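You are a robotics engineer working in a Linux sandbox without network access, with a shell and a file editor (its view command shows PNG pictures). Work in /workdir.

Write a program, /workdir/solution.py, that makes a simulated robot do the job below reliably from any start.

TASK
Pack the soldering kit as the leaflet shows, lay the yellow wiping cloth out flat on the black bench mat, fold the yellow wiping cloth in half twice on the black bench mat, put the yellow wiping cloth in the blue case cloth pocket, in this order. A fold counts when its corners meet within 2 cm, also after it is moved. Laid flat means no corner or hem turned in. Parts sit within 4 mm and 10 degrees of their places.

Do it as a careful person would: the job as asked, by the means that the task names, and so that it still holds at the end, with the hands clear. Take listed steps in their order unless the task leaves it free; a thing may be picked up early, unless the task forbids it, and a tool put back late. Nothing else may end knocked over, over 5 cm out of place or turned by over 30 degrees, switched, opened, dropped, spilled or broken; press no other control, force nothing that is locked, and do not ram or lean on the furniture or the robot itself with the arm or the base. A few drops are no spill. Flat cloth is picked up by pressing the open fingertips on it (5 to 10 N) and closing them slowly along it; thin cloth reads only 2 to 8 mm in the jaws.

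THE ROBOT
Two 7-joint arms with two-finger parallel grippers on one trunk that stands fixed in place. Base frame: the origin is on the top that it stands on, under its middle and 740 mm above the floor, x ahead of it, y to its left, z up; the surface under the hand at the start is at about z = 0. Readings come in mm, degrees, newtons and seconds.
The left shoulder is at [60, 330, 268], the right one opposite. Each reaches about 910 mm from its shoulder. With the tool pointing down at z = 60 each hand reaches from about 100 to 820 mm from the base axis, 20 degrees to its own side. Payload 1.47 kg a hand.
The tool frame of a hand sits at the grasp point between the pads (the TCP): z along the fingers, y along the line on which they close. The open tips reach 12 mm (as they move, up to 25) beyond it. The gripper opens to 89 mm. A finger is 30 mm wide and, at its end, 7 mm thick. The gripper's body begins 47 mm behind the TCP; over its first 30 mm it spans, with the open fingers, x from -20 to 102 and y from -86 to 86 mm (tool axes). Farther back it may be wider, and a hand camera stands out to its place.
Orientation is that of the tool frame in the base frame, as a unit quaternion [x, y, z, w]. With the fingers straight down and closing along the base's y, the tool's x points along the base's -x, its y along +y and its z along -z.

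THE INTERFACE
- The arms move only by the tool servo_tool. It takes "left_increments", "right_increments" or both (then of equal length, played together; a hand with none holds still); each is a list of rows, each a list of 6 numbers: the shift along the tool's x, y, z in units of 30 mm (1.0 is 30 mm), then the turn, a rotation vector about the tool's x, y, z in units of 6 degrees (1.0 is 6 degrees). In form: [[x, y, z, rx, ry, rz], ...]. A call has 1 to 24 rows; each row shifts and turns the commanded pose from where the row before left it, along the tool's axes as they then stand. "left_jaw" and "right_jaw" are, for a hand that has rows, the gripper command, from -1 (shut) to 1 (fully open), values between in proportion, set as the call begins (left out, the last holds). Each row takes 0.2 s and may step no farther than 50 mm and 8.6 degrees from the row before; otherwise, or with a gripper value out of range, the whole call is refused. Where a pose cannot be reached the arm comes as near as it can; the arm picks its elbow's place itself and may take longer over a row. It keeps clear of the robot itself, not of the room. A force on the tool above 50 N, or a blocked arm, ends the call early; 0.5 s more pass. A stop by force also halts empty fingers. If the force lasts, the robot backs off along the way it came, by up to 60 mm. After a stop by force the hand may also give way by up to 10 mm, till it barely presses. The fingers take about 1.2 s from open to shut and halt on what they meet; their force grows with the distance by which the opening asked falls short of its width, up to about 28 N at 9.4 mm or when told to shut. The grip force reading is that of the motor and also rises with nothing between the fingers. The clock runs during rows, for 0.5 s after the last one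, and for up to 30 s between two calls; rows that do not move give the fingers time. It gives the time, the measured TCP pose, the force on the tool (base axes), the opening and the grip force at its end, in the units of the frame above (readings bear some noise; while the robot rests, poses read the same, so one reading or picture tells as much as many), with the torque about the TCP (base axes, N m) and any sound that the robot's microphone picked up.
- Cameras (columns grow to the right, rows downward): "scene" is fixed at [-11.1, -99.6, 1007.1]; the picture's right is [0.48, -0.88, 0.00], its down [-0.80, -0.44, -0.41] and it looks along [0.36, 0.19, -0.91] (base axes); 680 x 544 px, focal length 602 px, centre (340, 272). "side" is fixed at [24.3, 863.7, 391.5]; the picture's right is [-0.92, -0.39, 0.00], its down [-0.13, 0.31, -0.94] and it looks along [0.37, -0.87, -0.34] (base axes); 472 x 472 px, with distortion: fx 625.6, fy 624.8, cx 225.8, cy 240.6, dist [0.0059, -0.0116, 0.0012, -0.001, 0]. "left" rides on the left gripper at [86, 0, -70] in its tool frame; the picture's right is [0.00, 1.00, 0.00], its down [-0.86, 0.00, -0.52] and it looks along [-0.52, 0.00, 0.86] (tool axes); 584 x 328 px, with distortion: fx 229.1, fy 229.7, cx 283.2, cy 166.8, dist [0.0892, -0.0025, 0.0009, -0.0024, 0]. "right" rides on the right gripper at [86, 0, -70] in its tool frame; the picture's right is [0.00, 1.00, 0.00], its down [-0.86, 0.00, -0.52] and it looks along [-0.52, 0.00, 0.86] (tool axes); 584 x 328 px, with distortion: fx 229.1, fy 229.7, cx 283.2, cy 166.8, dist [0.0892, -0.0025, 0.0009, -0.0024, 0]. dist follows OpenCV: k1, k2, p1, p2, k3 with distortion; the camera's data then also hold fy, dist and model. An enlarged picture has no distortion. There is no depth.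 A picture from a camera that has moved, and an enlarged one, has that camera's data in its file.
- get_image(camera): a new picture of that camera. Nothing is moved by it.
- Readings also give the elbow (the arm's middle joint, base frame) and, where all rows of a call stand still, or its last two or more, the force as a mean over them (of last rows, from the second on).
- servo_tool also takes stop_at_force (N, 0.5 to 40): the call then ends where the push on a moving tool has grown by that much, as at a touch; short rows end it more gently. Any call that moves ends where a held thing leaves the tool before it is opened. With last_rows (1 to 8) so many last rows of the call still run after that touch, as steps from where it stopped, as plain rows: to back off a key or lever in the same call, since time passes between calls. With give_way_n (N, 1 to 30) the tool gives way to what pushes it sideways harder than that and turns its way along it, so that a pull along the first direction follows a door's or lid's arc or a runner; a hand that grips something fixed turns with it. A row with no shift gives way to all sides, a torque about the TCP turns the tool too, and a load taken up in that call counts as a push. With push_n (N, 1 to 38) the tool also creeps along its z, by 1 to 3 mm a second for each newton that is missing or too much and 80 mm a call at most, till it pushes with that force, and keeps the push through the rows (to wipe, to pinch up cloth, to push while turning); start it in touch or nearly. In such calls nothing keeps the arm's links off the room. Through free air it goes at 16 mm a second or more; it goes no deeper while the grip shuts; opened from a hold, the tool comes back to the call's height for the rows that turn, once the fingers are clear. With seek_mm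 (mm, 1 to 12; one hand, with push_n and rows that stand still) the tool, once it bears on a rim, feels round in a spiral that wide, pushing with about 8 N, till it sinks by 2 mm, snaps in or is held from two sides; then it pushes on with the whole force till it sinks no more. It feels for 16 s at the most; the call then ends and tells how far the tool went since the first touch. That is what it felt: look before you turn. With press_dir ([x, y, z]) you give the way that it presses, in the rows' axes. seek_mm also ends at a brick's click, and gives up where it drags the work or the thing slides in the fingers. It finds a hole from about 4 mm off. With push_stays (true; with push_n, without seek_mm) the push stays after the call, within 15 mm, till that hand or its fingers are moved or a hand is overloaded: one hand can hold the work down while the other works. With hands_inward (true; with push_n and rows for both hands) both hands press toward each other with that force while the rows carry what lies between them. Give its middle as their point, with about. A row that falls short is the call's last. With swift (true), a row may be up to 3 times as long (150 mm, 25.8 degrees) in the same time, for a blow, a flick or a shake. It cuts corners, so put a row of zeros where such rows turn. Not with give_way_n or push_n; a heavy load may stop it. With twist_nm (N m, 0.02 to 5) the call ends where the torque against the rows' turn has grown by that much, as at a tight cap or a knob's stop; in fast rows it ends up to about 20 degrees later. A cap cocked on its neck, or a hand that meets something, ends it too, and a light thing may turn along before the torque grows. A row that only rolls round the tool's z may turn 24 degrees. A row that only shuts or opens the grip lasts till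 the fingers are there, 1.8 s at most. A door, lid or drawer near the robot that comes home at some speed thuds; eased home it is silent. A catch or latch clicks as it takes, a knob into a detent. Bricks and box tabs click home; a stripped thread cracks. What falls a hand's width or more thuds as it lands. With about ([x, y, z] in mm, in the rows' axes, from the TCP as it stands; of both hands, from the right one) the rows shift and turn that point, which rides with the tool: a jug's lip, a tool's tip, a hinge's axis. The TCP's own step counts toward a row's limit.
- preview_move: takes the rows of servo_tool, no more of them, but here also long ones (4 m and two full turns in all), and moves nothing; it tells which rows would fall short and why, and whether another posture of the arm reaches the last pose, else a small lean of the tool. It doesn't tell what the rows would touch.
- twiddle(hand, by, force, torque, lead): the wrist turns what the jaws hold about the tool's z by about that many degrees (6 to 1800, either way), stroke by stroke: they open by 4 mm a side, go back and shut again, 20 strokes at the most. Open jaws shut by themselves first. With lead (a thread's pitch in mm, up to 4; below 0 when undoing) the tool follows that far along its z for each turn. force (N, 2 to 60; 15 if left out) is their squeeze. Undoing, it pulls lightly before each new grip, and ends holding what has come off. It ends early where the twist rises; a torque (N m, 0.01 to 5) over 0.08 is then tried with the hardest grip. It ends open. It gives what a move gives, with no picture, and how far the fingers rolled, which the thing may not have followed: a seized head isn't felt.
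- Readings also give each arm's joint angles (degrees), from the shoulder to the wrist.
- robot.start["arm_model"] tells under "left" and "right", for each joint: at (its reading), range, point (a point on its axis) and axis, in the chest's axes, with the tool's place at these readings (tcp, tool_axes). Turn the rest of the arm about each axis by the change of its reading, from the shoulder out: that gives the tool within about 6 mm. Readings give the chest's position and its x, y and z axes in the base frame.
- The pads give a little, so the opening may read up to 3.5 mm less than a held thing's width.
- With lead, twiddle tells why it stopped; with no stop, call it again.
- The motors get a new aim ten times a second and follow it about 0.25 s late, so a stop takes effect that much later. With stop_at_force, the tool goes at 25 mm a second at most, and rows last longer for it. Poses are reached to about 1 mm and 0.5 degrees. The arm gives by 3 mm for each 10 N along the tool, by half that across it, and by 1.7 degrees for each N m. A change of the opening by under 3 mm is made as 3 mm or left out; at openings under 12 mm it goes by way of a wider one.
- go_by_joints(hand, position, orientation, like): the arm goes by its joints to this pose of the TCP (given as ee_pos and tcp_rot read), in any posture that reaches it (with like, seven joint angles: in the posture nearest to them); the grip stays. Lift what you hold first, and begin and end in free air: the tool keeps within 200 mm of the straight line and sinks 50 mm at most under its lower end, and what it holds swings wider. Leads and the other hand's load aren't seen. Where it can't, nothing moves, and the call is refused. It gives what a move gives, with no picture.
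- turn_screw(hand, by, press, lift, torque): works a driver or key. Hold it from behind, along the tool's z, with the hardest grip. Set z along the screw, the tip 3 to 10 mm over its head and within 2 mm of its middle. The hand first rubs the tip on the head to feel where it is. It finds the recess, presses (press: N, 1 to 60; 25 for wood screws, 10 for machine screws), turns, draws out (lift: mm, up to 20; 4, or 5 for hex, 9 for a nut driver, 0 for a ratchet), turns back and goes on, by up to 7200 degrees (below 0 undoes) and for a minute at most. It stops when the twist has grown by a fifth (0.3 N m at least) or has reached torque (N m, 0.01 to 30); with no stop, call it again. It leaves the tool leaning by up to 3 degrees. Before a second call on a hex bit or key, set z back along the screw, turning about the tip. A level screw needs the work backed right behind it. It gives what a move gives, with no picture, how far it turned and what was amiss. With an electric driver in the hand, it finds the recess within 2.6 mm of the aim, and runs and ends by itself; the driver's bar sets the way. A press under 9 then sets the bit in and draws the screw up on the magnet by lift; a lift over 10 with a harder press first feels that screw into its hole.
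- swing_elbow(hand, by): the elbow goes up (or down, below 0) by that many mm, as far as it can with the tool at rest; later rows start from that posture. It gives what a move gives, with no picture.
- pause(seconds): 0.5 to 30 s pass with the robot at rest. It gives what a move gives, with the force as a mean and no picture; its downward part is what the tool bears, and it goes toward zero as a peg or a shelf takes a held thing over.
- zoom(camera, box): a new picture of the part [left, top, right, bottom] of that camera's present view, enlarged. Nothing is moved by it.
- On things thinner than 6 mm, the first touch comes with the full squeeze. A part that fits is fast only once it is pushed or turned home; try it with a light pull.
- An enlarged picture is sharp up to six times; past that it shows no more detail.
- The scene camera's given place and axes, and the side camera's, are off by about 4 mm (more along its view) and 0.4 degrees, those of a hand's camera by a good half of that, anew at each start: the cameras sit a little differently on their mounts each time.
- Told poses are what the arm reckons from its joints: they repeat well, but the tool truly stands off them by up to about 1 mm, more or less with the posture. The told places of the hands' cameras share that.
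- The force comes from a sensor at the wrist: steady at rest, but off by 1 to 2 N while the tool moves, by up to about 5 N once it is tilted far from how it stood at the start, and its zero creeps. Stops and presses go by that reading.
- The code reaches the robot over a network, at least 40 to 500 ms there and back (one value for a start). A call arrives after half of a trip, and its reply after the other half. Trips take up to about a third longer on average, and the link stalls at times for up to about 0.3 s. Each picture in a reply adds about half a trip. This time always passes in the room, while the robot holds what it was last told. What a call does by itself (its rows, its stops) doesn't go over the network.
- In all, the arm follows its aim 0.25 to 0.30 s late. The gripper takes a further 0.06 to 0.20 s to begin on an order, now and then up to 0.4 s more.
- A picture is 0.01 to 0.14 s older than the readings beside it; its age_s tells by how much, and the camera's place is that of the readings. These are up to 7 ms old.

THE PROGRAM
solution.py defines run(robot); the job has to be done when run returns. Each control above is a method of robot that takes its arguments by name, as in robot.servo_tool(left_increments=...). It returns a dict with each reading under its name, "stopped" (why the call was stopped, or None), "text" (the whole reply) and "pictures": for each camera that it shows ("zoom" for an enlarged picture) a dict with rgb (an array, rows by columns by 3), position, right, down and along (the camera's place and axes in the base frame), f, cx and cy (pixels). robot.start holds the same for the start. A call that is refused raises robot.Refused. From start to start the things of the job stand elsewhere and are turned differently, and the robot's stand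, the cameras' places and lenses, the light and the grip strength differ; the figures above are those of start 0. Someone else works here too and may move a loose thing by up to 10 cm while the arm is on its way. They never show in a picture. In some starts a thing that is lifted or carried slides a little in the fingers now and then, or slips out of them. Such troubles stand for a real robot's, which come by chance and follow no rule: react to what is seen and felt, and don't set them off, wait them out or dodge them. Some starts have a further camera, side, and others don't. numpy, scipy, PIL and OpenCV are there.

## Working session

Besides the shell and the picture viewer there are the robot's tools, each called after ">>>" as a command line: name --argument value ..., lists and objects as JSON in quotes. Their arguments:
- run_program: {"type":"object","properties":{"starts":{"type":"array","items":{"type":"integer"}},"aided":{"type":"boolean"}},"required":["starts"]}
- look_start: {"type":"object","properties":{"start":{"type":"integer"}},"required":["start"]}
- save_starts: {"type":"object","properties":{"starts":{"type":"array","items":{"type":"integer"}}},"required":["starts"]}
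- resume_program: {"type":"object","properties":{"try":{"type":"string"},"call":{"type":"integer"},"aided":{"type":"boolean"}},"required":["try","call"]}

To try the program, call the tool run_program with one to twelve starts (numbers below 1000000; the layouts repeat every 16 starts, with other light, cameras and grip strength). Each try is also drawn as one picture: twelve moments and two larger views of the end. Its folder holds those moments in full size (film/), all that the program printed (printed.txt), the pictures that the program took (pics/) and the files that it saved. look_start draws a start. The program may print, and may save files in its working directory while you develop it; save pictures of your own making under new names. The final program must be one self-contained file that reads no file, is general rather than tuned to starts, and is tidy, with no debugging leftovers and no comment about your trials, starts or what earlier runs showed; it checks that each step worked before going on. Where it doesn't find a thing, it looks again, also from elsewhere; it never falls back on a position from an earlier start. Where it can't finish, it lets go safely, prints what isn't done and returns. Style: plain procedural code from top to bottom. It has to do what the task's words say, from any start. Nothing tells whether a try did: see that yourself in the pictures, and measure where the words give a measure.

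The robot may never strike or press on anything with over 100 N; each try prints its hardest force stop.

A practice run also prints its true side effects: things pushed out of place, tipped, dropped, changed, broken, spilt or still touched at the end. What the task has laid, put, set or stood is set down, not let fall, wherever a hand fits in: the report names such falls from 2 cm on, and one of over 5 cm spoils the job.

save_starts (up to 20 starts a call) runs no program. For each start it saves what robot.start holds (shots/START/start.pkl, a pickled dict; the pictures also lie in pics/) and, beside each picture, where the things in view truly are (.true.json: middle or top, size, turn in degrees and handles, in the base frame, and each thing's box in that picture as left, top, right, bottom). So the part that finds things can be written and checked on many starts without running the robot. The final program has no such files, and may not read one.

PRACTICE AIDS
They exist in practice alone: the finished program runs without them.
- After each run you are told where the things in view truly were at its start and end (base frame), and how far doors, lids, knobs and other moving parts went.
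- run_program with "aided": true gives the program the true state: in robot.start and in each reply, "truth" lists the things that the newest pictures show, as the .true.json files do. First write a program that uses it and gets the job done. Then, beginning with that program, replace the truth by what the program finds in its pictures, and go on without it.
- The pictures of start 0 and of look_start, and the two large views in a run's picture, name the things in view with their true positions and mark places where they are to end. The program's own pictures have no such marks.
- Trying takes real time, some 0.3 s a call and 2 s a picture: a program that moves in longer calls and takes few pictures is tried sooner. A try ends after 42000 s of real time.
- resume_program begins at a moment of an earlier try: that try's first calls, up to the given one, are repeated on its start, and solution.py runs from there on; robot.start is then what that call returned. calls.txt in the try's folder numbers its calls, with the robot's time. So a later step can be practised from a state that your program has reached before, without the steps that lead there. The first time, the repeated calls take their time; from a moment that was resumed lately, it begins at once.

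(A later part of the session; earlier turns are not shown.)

View /workdir/v/m.png

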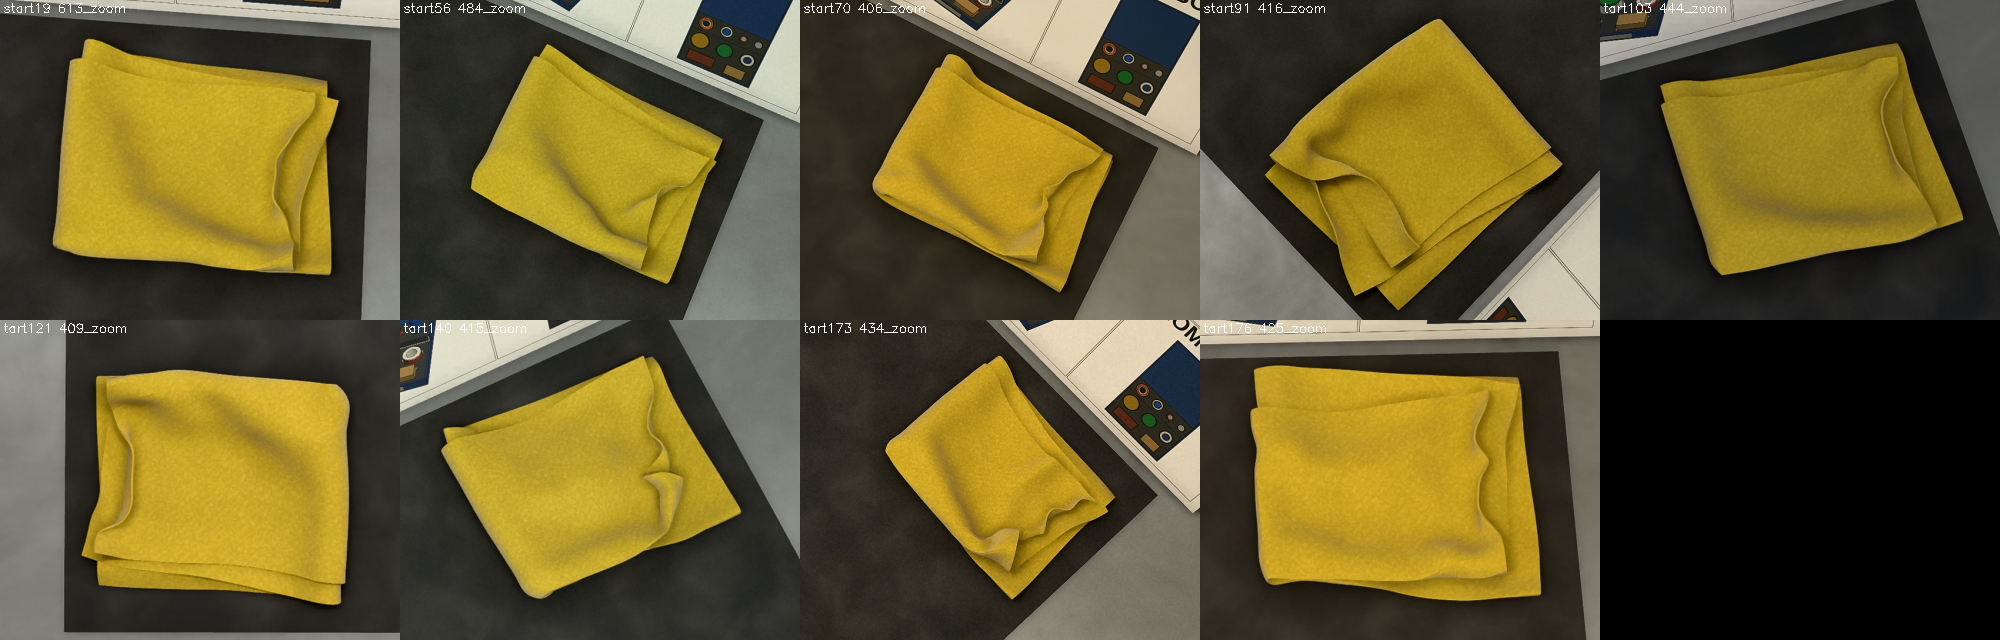

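```bash
cd /workdir && cat src/f_pack.py
```

```text
# ---------------------------------------------------------------- taking a part from one place to another

HOVER = 60
GRIP_MARGIN = 14
RELEASE_MARGIN = 7


def grips(name, lying, tips):
    """The ways to hold a part down to a height on it: the tool's pose in the part's frame, the width and a cost."""
    x, y, _ = PARTS[name]['size']
    if lying:
        choices = [(0, tilt, y, abs(tilt - 67) / 5) for tilt in (67, 75)]
    elif is_round(name):
        choices = [(0, tilt, x, abs(tilt) / 4) for tilt in (0, 12, 28)]
    else:
        choices = [(90, tilt, x, abs(tilt) / 10) for tilt in (0, 20, -20)] + [(0, tilt, y, 5) for tilt in (0, 25)]
    return [(grip_at(name, yaw, tilt, width, tips - 2 * bool(tilt and not lying)), width, cost)
            for yaw, tilt, width, cost in choices]


def grip_at(name, yaw, tilt, width, tips):
    tip, sine, cosine = tip_reach(width), math.sin(math.radians(abs(tilt))), math.cos(math.radians(tilt))
    back = (tip - 9) * sine
    if tilt > 45:
        back = max(back, tip * sine + FINGER_HALF * cosine - (PARTS[name]['size'][0] / 2 - 2))
    height = tips + tip * cosine + FINGER_HALF * sine
    return pose_of((*(turn('z', yaw) @ [back * np.sign(tilt), 0, height]), yaw, tilt, 0))


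def alike(name, pose):
    """The poses in which an upright part looks the same."""
    spins = [0] if is_lying(pose) else range(0, 360, 15 if is_round(name) else 180)
    return [pose @ frame(rotation=turn('z', spin)) for spin in spins]


def with_part(name, grip, width):
    """The hand's boxes and one around the part that it holds."""
    points = apply(np.linalg.inv(grip), hull_of(name))
    return np.concatenate([hand_boxes(width), [[points.min(0), points.max(0)]]])


def arm_cost(hand, goal):
    """How awkward a stance is for the arm."""
    yaw, radius = SIDE[hand] * goal[3], np.linalg.norm(wrist_way(hand, goal))
    if not -25 < yaw < 250:
        return math.inf
    return max(0, 10 - yaw) / 15 + max(0, yaw - 110) / 60 + max(0, radius - 640) / 12 + max(0, 190 - radius) / 25


def roomy(poses, grip, width, points):
    """Those of a part's poses that leave room for the hand, each with a cost for how little."""
    boxes = hand_boxes(min(width, FULL_OPENING))
    rooms = [min(gap(frame((0, 0, lift)) @ pose @ grip, boxes, points) for lift in (8, 35)) for pose in poses]
    return [(pose, 12 * max(0, 1 - room / 12) ** 2) for pose, room in zip(poses, rooms) if room > 1.5]


def plan_transfer(job, name, targets, holds, rim, limit):
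    """Chooses a hand, a hold and routes that take a part to one of the targets, over a rim of some height."""
    part = levelled(name, job['parts'][name])
    points = obstacles(job, but=name)
    options = []
    for grip, width, grip_cost in holds:
        starts = roomy(alike(name, part), grip, width + GRIP_MARGIN, points)
        ends = roomy(targets, grip, width + RELEASE_MARGIN, points[points[:, 2] > rim])
        for hand, (start, start_cost), (target, end_cost) in itertools.product(HANDS, starts, ends):
            pick, place = stance_of(start @ grip, hand), stance_of(target @ grip, hand)
            cost = (grip_cost + start_cost + end_cost + arm_cost(hand, pick) + arm_cost(hand, place)
                    + abs(pick[3] - place[3]) / 150 + (stance(job, hand)[2] > 350)
                    + 4 * sum(np.abs(pick - failed).max() < 20 for failed in job['failed picks']))
            if place[4] > 45:
                cost += 4 * (1 + pose_of(place)[1, 2] * SIDE[hand])
            options.append(dict(cost=cost, hand=hand, grip=grip, width=width, pick=pick, place=place, target=target,
                                rise=rim - apply(target, hull_of(name))[:, 2].min() + 14))
    options = sorted((plan for plan in options if plan['cost'] < limit), key=lambda plan: plan['cost'])
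    for hand in dict.fromkeys(plan['hand'] for plan in options):
        park(job, [other(hand)])
        plan = first_workable(job, name, [plan for plan in options if plan['hand'] == hand])
        if plan:
            log(name, hand, round(plan['cost'], 1), plan['pick'], plan['place'], [round(way[2]) for way in plan['carry']])
            return plan
    log('NO WAY', name, len(options))
    return None


def first_workable(job, name, options):
    """The first of one hand's options that its arm can carry out, with its routes."""
    approaches, beyond = {}, set()
    vias = apply(job['case'], [(x, -CASE_HALF[1] - 45, 0) for x in (-140, 60)])[:, :2]
    for plan in options:
        hand, pick, place = plan['hand'], plan['pick'], plan['place']
        start, end = [tuple(np.round(each)) for each in (pick, place)]
        if end in beyond or len(beyond) + len(approaches) > 12:
            continue
        if start not in approaches:
            boxes = hand_boxes(min(plan['width'] + GRIP_MARGIN, FULL_OPENING))
            ways = routes(hand, stance(job, hand), pick + HOVER * UP, boxes, obstacles(job))
            approaches[start] = first_in_reach(job, hand, ways, after=[pick])
        if approaches[start]:
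            boxes = with_part(name, plan['grip'], plan['width'])
            ways = routes(hand, pick, place + plan['rise'] * UP, boxes, obstacles(job, but=name), vias)
            carry = first_in_reach(job, hand, ways, [*approaches[start], pick], [place])
            if carry:
                return {**plan, 'approach': approaches[start], 'carry': carry}
            beyond.add(end)
    return None


def close_view(job, hand, name, pose):
    size = np.array(PARTS[name]['size'])
    return take(job, hand, block_around(pose, size[:2] / 2 + 14, size[2]))


def holds(job, plan):
    return -8 < opening(job, plan['hand']) - plan['width'] < 3


def pick_up(job, name, plan):
    """Goes to the part, looks at it once more and grips it. Returns whether it is held."""
    hand, width = plan['hand'], plan['width']
    spread = min(width + GRIP_MARGIN, FULL_OPENING)
    set_jaws(job, [hand], spread)
    if not go_along(job, hand, plan['approach']):
        return False
    view = take(job, hand)
    if not track(job, view, name):
        survey_parts(job, loose(job))
        return False
    for each in loose(job):
        if each != name:
            track(job, view, each, least=.65)
    part = min(alike(name, levelled(name, job['parts'][name])),
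               key=lambda pose: np.abs(pose @ plan['grip'] - pose_of(plan['pick']))[:3, :3].sum())
    pick = stance_of(part @ plan['grip'], hand)
    room = gap(pose_of(pick + 8 * UP), hand_boxes(spread), obstacles(job, but=name))
    if np.abs(pick - plan['pick']).max() > 15 or room < .5 or not go_along(job, hand, [pick + (HOVER - 5) * UP]):
        return False
    stopped = move(job, {hand: pick}, stop_at_force=6)
    there, sure = refit(close_view(job, hand, name, part), name, part, 5)
    log('  before grip', bool(stopped), sure, (there - part)[:3, 3])
    if not stopped and arrived(job, {hand: pick}) and sure > .2 and np.linalg.norm((there - part)[:3, 3]) < 4:
        set_jaws(job, [hand], width - 11)
        if holds(job, plan):
            part[:2, 3] = (tool(job, hand) @ np.linalg.inv(plan['grip']))[:2, 3]
            fitted, sure = refit(close_view(job, hand, name, part), name, part, 2.5)
            log('  gripped', sure, np.linalg.inv(part)[:3] @ fitted[:, 3], opening(job, hand))
            plan['rest'] = fitted if sure > .3 else part
            plan['grip'] = np.linalg.inv(plan['rest']) @ tool(job, hand)
            return True
        set_jaws(job, [hand], spread)
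    move(job, {hand: pick + HOVER * UP})
    return False


def fetch(job, name, plan):
    """Picks a part up and carries it over its target. Returns whether it is held there."""
    hand = plan['hand']
    if not pick_up(job, name, plan):
        log('  not picked', job['reading']['stopped'], opening(job, hand))
        job['failed picks'].append(plan['pick'])
        return False
    lifted = stance(job, hand)
    lifted[2] = plan['carry'][0][2]
    if go_along(job, hand, [lifted, *plan['carry'][1:]], 150) and holds(job, plan):
        return True
    give_up(job, name, plan)
    return False


def let_go(job, hands):
    """Lowers whatever these hands still hold till it rests, and opens them."""
    for hand in hands:
        if opening(job, hand) > 1.2 and job['reading'][hand + '_grasp_force'] > 8:
            here = stance(job, hand)
            move(job, {hand: here + (25 - here[2]) * UP}, stop_at_force=4)
            set_jaws(job, [hand], opening(job, hand) + GRIP_MARGIN)
            lift_off(job, [hand])


def give_up(job, name, plan):
    """Sets a part back where it was taken from or else down where it is, and looks where one that has fallen lies."""
    hand = plan['hand']
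    log('LOST', name, opening(job, hand), stance(job, hand))
    job['failed picks'].append(plan['pick'])
    if holds(job, plan):
        above = stance_of(plan['rest'] @ plan['grip'], hand) + 25 * UP
        boxes = with_part(name, plan['grip'], plan['width'])
        way = first_in_reach(job, hand, routes(hand, stance(job, hand), above, boxes, obstacles(job, but=name)))
        if way and go_along(job, hand, way, 150):
            return set_down(job, name, plan, plan['rest'])
    let_go(job, [hand])
    job['dropped'].add(name)
    survey_parts(job, loose(job))


def creep(job, hand, goal, force):
    """Goes slowly to a stance, till the hand meets something."""
    here = stance(job, hand)
    count = math.ceil(np.linalg.norm((goal - here)[:3]) / 2 + .01)
    return follow(job, {hand: np.linspace(here, goal, count + 1)[1:]}, stop_at_force=force)


def set_down(job, name, plan, pose):
    hand = plan['hand']
    creep(job, hand, stance_of(pose @ plan['grip'], hand) - 6 * UP, 4)
    let_part_go(job, name, plan, pose)


def let_part_go(job, name, plan, pose):
    """Opens the fingers a little and draws them off a part that rests in this pose."""
    hand = plan['hand']
    set_jaws(job, [hand], plan['width'] + RELEASE_MARGIN)
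    job['parts'][name] = pose
    here = stance(job, hand)
    if here[4] > 45:
        away = np.r_[-45 * tool(job, hand)[:3, 2], 0, 0, 0]
    else:
        away = (apply(pose, hull_of(name))[:, 2].max() + 15 - here[2] + tip_reach(plan['width'])) * UP
    move(job, {hand: here + away}, 100)


def free_poses(job, name, rotations):
    """The poses of a part on the mat, in these rotations, that keep it farthest from other things."""
    spots = apply(job['mat'], lattice(range(-60, 61, 15), range(-90, 121, 15), [MAT_TOP]))
    poses = np.array([frame(spot) @ resting(name, rotation) for spot in spots for rotation in rotations])
    axes = poses[:, None, :2, 3] + np.linspace(0, PARTS[name]['size'][2], 5)[:, None] * poses[:, None, :2, 2]
    rooms = KDTree(obstacles(job, but=name)[:, :2]).query(axes)[0].min(1)
    return [poses[best] for best in np.argsort(-rooms)[:24] if rooms[best] > rooms.max() - 10]


def shift(job, name):
    """Moves a part to a free place on the mat and, if it has tipped over, stands it up. Returns whether there is a way."""
    x, _, z = PARTS[name]['size']
    lying = is_lying(job['parts'][name])
    if is_brush(name):
        choices, headings = [(grip_at(name, 0, 90, x, 30), x, 0)], (120, 150, 180)
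    else:
        choices, headings = grips(name, lying, max(z / 2 - 20, 1) if lying else PARTS[name]['tips']), range(0, 360, 15)
    rotations = [turn('z', each) @ postures(name, False)[0] for each in headings]
    targets = [levelled(name, pose) for pose in free_poses(job, name, rotations)]
    plan = plan_transfer(job, name, targets, choices, MAT_TOP, math.inf)
    if plan and fetch(job, name, plan):
        set_down(job, name, plan, plan['target'])
    return plan is not None


# ---------------------------------------------------------------- packing the kit

# For each try at a recess: which of the grips that the picture allows to go by, and the offsets to feel at.
PROBES = ((0, [(0, 0), (1.6, 0), (-1.6, 0)]), (1, [(0, 0), (0, 1.5), (0, -1.5)]), (0, [(0, 0), (3.2, 0), (-3.2, 0)]))


def measure_in_hand(job, name, plan):
    """The tool's pose in the held part's frame if the part has stayed put, and if it has slid; the likelier first."""
    hand, grip = plan['hand'], plan['grip']
    expected = tool(job, hand) @ np.linalg.inv(grip)
    view = close_view(job, hand, name, expected)
    across = unit(grip[:3, 1] * [1, 1, 0])
    pads = frame(apply(grip, (0, 0, 8)), np.column_stack([np.cross(across, [0, 0, 1]), across, [0, 0, 1]]))
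    sideways, highest = (np.arange(-6, 6.1), 7) if is_brush(name) else ([-.5, 0, .5], 2)
    slides = lattice(sideways, [-.6, 0, .6], np.arange(-11, highest + .1), [0], np.arange(-8, 8.1), [0])
    poses = expected @ pads @ nudge(slides) @ np.linalg.inv(pads)
    matches, sizes = outline_match(view, name, expected, poses), np.abs(slides) @ [1.5, 0, .5, 0, 1, 0]
    merits = matches - .03 * np.sqrt(sizes + 1)
    stayed, slid = np.where(sizes < 1.6, merits, -1).argmax(), merits.argmax()
    log('  in hand', matches[stayed], slides[stayed][[0, 2, 4]], matches[slid], slides[slid][[0, 2, 4]])
    order = [slid, stayed] if matches[slid] > matches[stayed] + .075 else [stayed, slid]
    return np.linalg.inv(poses[order]) @ tool(job, hand)


def lower_in(job, hand, goal, depth, offsets):
    """Feels for the recess at these offsets from a stance that lies depth below its rim, and goes in."""
    for offset in offsets:
        aim = goal + np.r_[turn('z', goal[3])[:2, :2] @ offset, 0, 0, 0, 0]
        if move(job, {hand: aim + (depth + 5) * UP}, 60) or not arrived(job, {hand: aim + (depth + 5) * UP}):
            return False
        if not creep(job, hand, aim + max(depth - 6, 0) * UP, 3):
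            stopped = move(job, {hand: aim}, stop_at_force=7)
            log('  lowered', offset, bool(stopped), stance(job, hand) - aim)
            if stance(job, hand)[2] < aim[2] + depth / 4:
                return True
        log('  rim', offset, stance(job, hand) - aim - depth * UP, job['reading'][hand + '_force'], job['reading'][hand + '_ft_torque'])
        move(job, {hand: np.r_[stance(job, hand)[:2], aim[2] + depth + 5, aim[3:]]}, 60)
    return False


def put_in(job, name, plan):
    """Lines the held part up with its recess, lowers it and lets go. Returns whether it went in."""
    hand = plan['hand']
    target = np.linalg.inv(plan['case']) @ plan['target']
    for choice, offsets in PROBES:
        grip = measure_in_hand(job, name, plan)[choice]
        job['parts'][name] = tool(job, hand) @ np.linalg.inv(grip)
        case = track_case(job, take(job, hand), hand)
        case = job['case'] if case is None else case
        goal = stance_of(case @ target @ grip, hand)
        tips = apply(pose_of(goal), box_corners(hand_boxes(plan['width'] + RELEASE_MARGIN)[[0, 3]]))[..., 2].min()
        short = max(0, foam_top(name) + case[2, 3] + 3 - tips)
        above = np.r_[goal[:2], stance(job, hand)[2], goal[3:]]
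        went_in = lower_in(job, hand, goal + short * UP, foam_top(name) - CASE_FLOOR - short, offsets)
        if not holds(job, plan):
            break
        if went_in:
            let_part_go(job, name, plan, seat(name, job['case']))
            return True
        move(job, {hand: above})
    return False


def sits(job, view, name):
    """Whether a view shows the part in its recess."""
    target = seat(name, job['case'])
    pose, _, support = snap([view], part_edges(name), target, (2, 2, 2, 2, 2, 0), 3.5)
    log('  seated', support, np.linalg.inv(target)[:3] @ pose @ [0, 0, 20, 1], likeness(view, name, pose[None])[0])
    return support > .2 and np.linalg.norm(apply(pose, (0, 0, 20)) - apply(target, (0, 0, 20))) < 8


def is_packed(job, name, hand):
    """Looks at a part that was let go in its recess, if need be a second time from above."""
    if sits(job, take(job, hand), name):
        return True
    park(job)
    return sits(job, take(job, 'scene', block_around(job['parts'][name], (60, 60), 120)), name)


def nearest_loose(job, name):
    own = apply(job['parts'][name], surface(name))
    others = [each for each in loose(job) if each != name and each in job['parts']]
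    return min(others, default=name, key=lambda each: np.linalg.norm(
        own[:, None] - apply(job['parts'][each], surface(each)), axis=2).min())


def pack_part(job, name):
    job['failed picks'] = []
    for attempt in range(14):
        if name not in job['parts'] and survey_parts(job, [name]):
            continue
        lying, plan = is_lying(job['parts'][name]), None
        if lying == is_brush(name):
            targets = alike(name, seat(name, job['case']))
            plan = plan_transfer(job, name, targets, grips(name, lying, PARTS[name]['tips']), foam_top(name), 15 + attempt)
        if plan is None:
            if not shift(job, name) and not shift(job, nearest_loose(job, name)):
                survey_parts(job, loose(job))
            continue
        plan['case'] = job['case']
        if not fetch(job, name, plan):
            continue
        if not put_in(job, name, plan):
            give_up(job, name, plan)
            survey_parts(job, [name])
        elif is_packed(job, name, plan['hand']):
            job['packed'].append(name)
            return
        else:
            job['dropped'].add(name)
            del job['parts'][name]
    raise Unfinished(f'the {name} is not packed')


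def pack_kit(job):
    survey_case(job)
    log('case', job['case'][:3, 3], heading(job['case']), [m[:3, 3] for m in job['mounts'].values()])
    log('missing', survey_parts(job, list(PARTS)))
    for name in PARTS:
        pack_part(job, name)
```

```bash
cd /workdir && for s in 2 37; do echo "=== $s"; grep -n "" runs/042_start$s/log.txt | sed -n '/solder reel/,$p' | sed -E 's/^[0-9]+:\[ *[0-9]+ +[0-9.]+ (#[0-9]+)\]/\1/' | grep -v rewinding | cut -c1-170 | tail -n 48; done
```

```text
=== 2
#208 flux tin left 0.0 [336.3  30.6  39.3  15.   -0.    0. ] [336.3  30.6  39.3  15.   -0.    0. ] [53, 53, 53]
#214   before grip False 0.83 [-0.4 -0.5  0. ]
#216   gripped 0.53 [0.7 0.5 0. ] 51.5
#220 NO WAY solder reel 0
#222 flux tin left 0.0 [336.3  30.6  39.3  15.   -0.    0. ] [336.3  30.6  39.3  15.   -0.    0. ] [53, 53, 53]
#228   before grip False 0.83 [ 0.  -0.2  0. ]
#230   gripped 0.54 [-0.3  0.7  0. ] 51.5
#234 NO WAY solder reel 0
#236 flux tin left 0.0 [336.3  30.6  39.3  15.   -0.    0. ] [336.3  30.6  39.3  15.   -0.    0. ] [53, 53, 53]
#242   before grip False 0.84 [-0.2 -0.5  0. ]
#244   gripped 0.56 [0.1 0.8 0. ] 51.5
#248 NO WAY solder reel 0
#250 flux tin left 0.0 [336.3  30.6  39.3  15.   -0.    0. ] [336.3  30.6  39.3  15.   -0.    0. ] [53, 53, 53]
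#256   before grip False 0.82 [-0.4 -0.4  0. ]
#258   gripped 0.54 [-0.5  0.8  0. ] 51.5
#262 NO WAY solder reel 0
#264 flux tin left 0.0 [336.3  30.6  39.3  15.   -0.    0. ] [336.3  30.6  39.3  15.   -0.    0. ] [53, 53, 53]
#270   before grip False 0.82 [-0.4 -0.5  0. ]
#272   gripped 0.53 [-0.7  0.8  0. ] 51.5
#276 NO WAY solder reel 0
#278 flux tin left 0.0 [336.3  30.6  39.3  15.   -0.    0. ] [336.3  30.6  39.3  15.   -0.    0. ] [53, 53, 53]
#284   before grip False 0.83 [-0.1 -0.4  0. ]
#286   gripped 0.53 [0.3 0.9 0. ] 51.5
#290 NO WAY solder reel 0
#292 flux tin left 0.0 [336.3  30.6  39.3  15.   -0.    0. ] [336.3  30.6  39.3  15.   -0.    0. ] [53, 53, 53]
#298   before grip False 0.86 [-0.2 -0.3  0. ]
#300   gripped 0.52 [-0.2  1.   0. ] 51.5
#304 NO WAY solder reel 0
#306 flux tin left 0.0 [336.3  30.6  39.3  15.   -0.    0. ] [336.3  30.6  39.3  15.   -0.    0. ] [53, 53, 53]
#312   before grip False 0.82 [-0.3 -0.3  0. ]
#314   gripped 0.51 [-0.1  0.9  0. ] 51.2
#318 NO WAY solder reel 0
#320 flux tin left 0.0 [336.3  30.6  39.3  15.   -0.    0. ] [336.3  30.6  39.3  15.   -0.    0. ] [53, 53, 53]
#326   before grip False 0.87 [-0.2 -0.4  0. ]
#328   gripped 0.53 [-0.3  1.   0. ] 51.2
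#332 NO WAY solder reel 0
#334 flux tin left 0.0 [336.3  30.6  39.3  15.   -0.    0. ] [336.3  30.6  39.3  15.   -0.    0. ] [53, 53, 53]
#340   before grip False 0.87 [-0.3 -0.4  0. ]
#342   gripped 0.56 [-0.5  0.9  0. ] 51.2
#346 NO WAY solder reel 0
#348 flux tin left 0.0 [336.3  30.6  39.3  15.   -0.    0. ] [336.3  30.6  39.3  15.   -0.    0. ] [53, 53, 53]
#354   before grip False 0.83 [-0.4 -0.5  0. ]
#356   gripped 0.56 [-0.4  0.8  0. ] 51.2
#360 NO WAY solder reel 0
#362 flux tin left 0.0 [336.3  30.6  39.3  15.   -0.    0. ] [336.3  30.6  39.3  15.   -0.    0. ] [53, 53, 53]
#368   before grip False 0.87 [-0.3 -0.7  0. ]
#370   gripped 0.49 [-0.7  0.7  0. ] 51.2
#374 NOT DONE the solder reel is not packed
=== 37
#200 NO WAY solder reel 0
#202 olive box right 0.0 [381.  -89.9  40.6 -15.   -0.    0. ] [381.  -89.9  40.6 -15.   -0.    0. ] [55, 55, 55]
#208   before grip False 1.0 [-0.1  0.   0. ]
#210   gripped 0.58 [ 0.5 -0.7  0. ] 31.5
#214 NO WAY solder reel 0
#216 olive box right 0.0 [381.  -89.9  40.6 -15.   -0.    0. ] [381.  -89.9  40.6 -15.   -0.    0. ] [55, 55, 55]
#223   before grip False 1.0 [0.1 0.  0. ]
#225   gripped 0.59 [0.  0.1 0. ] 31.5
#230 NO WAY solder reel 0
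#232 olive box right 0.0 [381.  -89.9  40.6 -15.   -0.    0. ] [381.  -89.9  40.6 -15.   -0.    0. ] [55, 55, 55]
#239   before grip False 0.97 [-0.3  0.1  0. ]
#241   gripped 0.87 [ 2.4 -0.1  0. ] 31.5
#246 NO WAY solder reel 0
#248 olive box right 0.0 [381.  -89.9  40.6 -15.   -0.    0. ] [381.  -89.9  40.6 -15.   -0.    0. ] [55, 55, 55]
#254   before grip False 0.99 [ 0.3 -0.1  0. ]
#256   gripped 0.62 [0.  0.6 0. ] 31.5
#260 NO WAY solder reel 0
#262 olive box right 0.0 [381.  -89.9  40.6 -15.   -0.    0. ] [381.  -89.9  40.6 -15.   -0.    0. ] [55, 55, 55]
#269   before grip False 1.0 [-0.1  0.1  0. ]
#271   gripped 0.82 [ 2.5 -0.   0. ] 31.5
#273   OFF stopped in row 1 (right hand): the held thing left the tool; the commanded pose is now the measured one [380.1 -91.8  55.5 -18.9  -0.2   0. ] [381.  -89.9  54.
#273 LOST olive box 20.7 [380.1 -91.8  55.5 -18.9  -0.2   0. ]
#276   case 0.9 [ 0.  -0.3 -0.3]
#277 NO WAY solder reel 0
#279 olive box left 2.2 [376.9 -92.5  40.6 159.7  -0.    0. ] [381.  -89.9  40.6 105.   -0.    0. ] [55, 55, 55]
#286   before grip False 1.0 [0.3 0.1 0. ]
#288   gripped 0.8 [-0.4 -0.2  0. ] 31.5
#293 NO WAY solder reel 0
#295 olive box left 0.0 [381.  -89.9  40.6 105.   -0.    0. ] [381.  -89.9  40.6 105.   -0.    0. ] [55, 55, 55]
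#301   before grip False 1.0 [ 0. -0.  0.]
#303   gripped 0.83 [-1.2  0.3  0. ] 31.5
#307 NO WAY solder reel 0
#309 olive box left 0.0 [381.  -89.9  40.6 105.   -0.    0. ] [381.  -89.9  40.6 105.   -0.    0. ] [55, 55, 55]
#315   before grip False 1.0 [ 0.1 -0.2  0. ]
#317   gripped 0.87 [-0.8  0.   0. ] 31.5
#321 NO WAY solder reel 0
#323 olive box left 0.0 [381.  -89.9  40.6 105.   -0.    0. ] [381.  -89.9  40.6 105.   -0.    0. ] [55, 55, 55]
#329   before grip False 1.0 [0.1 0.2 0. ]
#331   gripped 0.88 [-1.   0.6  0. ] 31.5
#335 NO WAY solder reel 0
#337 olive box left 0.0 [381.  -89.9  40.6 105.   -0.    0. ] [381.  -89.9  40.6 105.   -0.    0. ] [55, 55, 55]
#343   before grip False 1.0 [-0.  -0.3  0. ]
#345   gripped 0.88 [-1.2  0.   0. ] 31.5
#349 NO WAY solder reel 0
#351 olive box left 0.0 [381.  -89.9  40.6 105.   -0.    0. ] [381.  -89.9  40.6 105.   -0.    0. ] [55, 55, 55]
#357   before grip False 1.0 [-0.1  0.1  0. ]
#359   gripped 0.87 [-1.1 -0.1  0. ] 31.5
#363 NOT DONE the solder reel is not packed
```

```bash
cd /workdir && ls && wc src/* && cat build.sh && cat res.sh && cat /tmp/e.py
```

```text
bak
build.sh
cl.sh
cl2.sh
cl3.sh
cl4.sh
col.py
dev.py
dry.py
e0.py
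e1.py
e10.py
e11.py
e12.py
e13.py
e14.py
e1c.py
e2.py
e3.py
e4.py
e5.py
e6.py
e7.py
e8.py
e9z.py
ed.py
ex.sh
exp.py
f1.py
f3.py
fitcase.py
h14.py
lib0.py
mock.py
mont.py
p1.py
p2.py
pics
plan.py
qc.py
res.sh
rr.py
runs
shots
solution.py
sp.py
spc.sh
src
st.sh
start0
t1.py
t10.py
t11.py
t2.py
t20.py
t21.py
t22.py
t23.py
t24.py
t25.py
t26.py
t27.py
t28.py
t3.py
t30.py
t31.py
t32.py
t33.py
t34.py
t35.py
t36.py
t4.py
t40.py
t41.py
t42.py
t43.py
t44.py
t45.py
t5.py
t50.py
t51.py
t52.py
t53.py
t54.py
t6.py
t7.py
t8.py
t9.py
truth.py
v
vis0.py
  146   655  5140 src/a_head.py
  230  1349 10746 src/b_vision.py
  173  1060  8470 src/c_find.py
  285  1555 11932 src/d_motion.py
  168  1046  8326 src/e_look.py
  367  2232 17545 src/f_pack.py
  421  2624 19787 src/g_cloth.py
   29   100  1123 src/y_run.py
   44   229  2138 src/z_dev.py
 1863 10850 85207 total
#!/bin/sh
# build.sh [extra file]: development build (with logging); the final one leaves out z_dev
cd /workdir; cat src/[a-z]_*.py $1 > solution.py; python3 -c "import solution"
#!/bin/sh
# res.sh RUN 'python body using job' : build a resume experiment with the job state of RUN
cd /workdir; python3 - "$1" "$2" > /tmp/state.py <<'P'
import pickle,sys,base64,textwrap
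j=pickle.load(open('runs/%s/job.pkl'%sys.argv[1],'rb'))
for c in j['cameras'].values(): c['rgb']=c['rgb'].shape; c['masks']={}
print('import base64\n_JOB=%r'%base64.b64encode(pickle.dumps(j)))
print('''def A(*a): return np.array(a, float)
def run(robot):
    job = pickle.loads(base64.b64decode(_JOB))
    for c in job['cameras'].values(): c['rgb'] = np.zeros(c['rgb'], np.float32)
    job['robot'] = Spy(robot)
    job['reading'] = job['robot'].pause(seconds=.5)
    try:
%s
    except Exception: log(traceback.format_exc())'''%textwrap.indent(sys.argv[2],' '*8))
P
./build.sh /tmp/state.py
VARIANTS = [dict(in1=i, reach2=b, reach4=c, last4=d) for i, b, c, d in [
    (19, 32, 20, 0), (24, 46, 20, 8), (19, 46, 27, 0), (24, 32, 27, 8),
    (19, 32, 35, 0), (24, 46, 35, 8), (24, 46, 20, 0), (19, 32, 20, 8),
    (24, 32, 27, 0), (19, 46, 27, 8), (24, 32, 35, 0), (19, 46, 35, 8)]]
```

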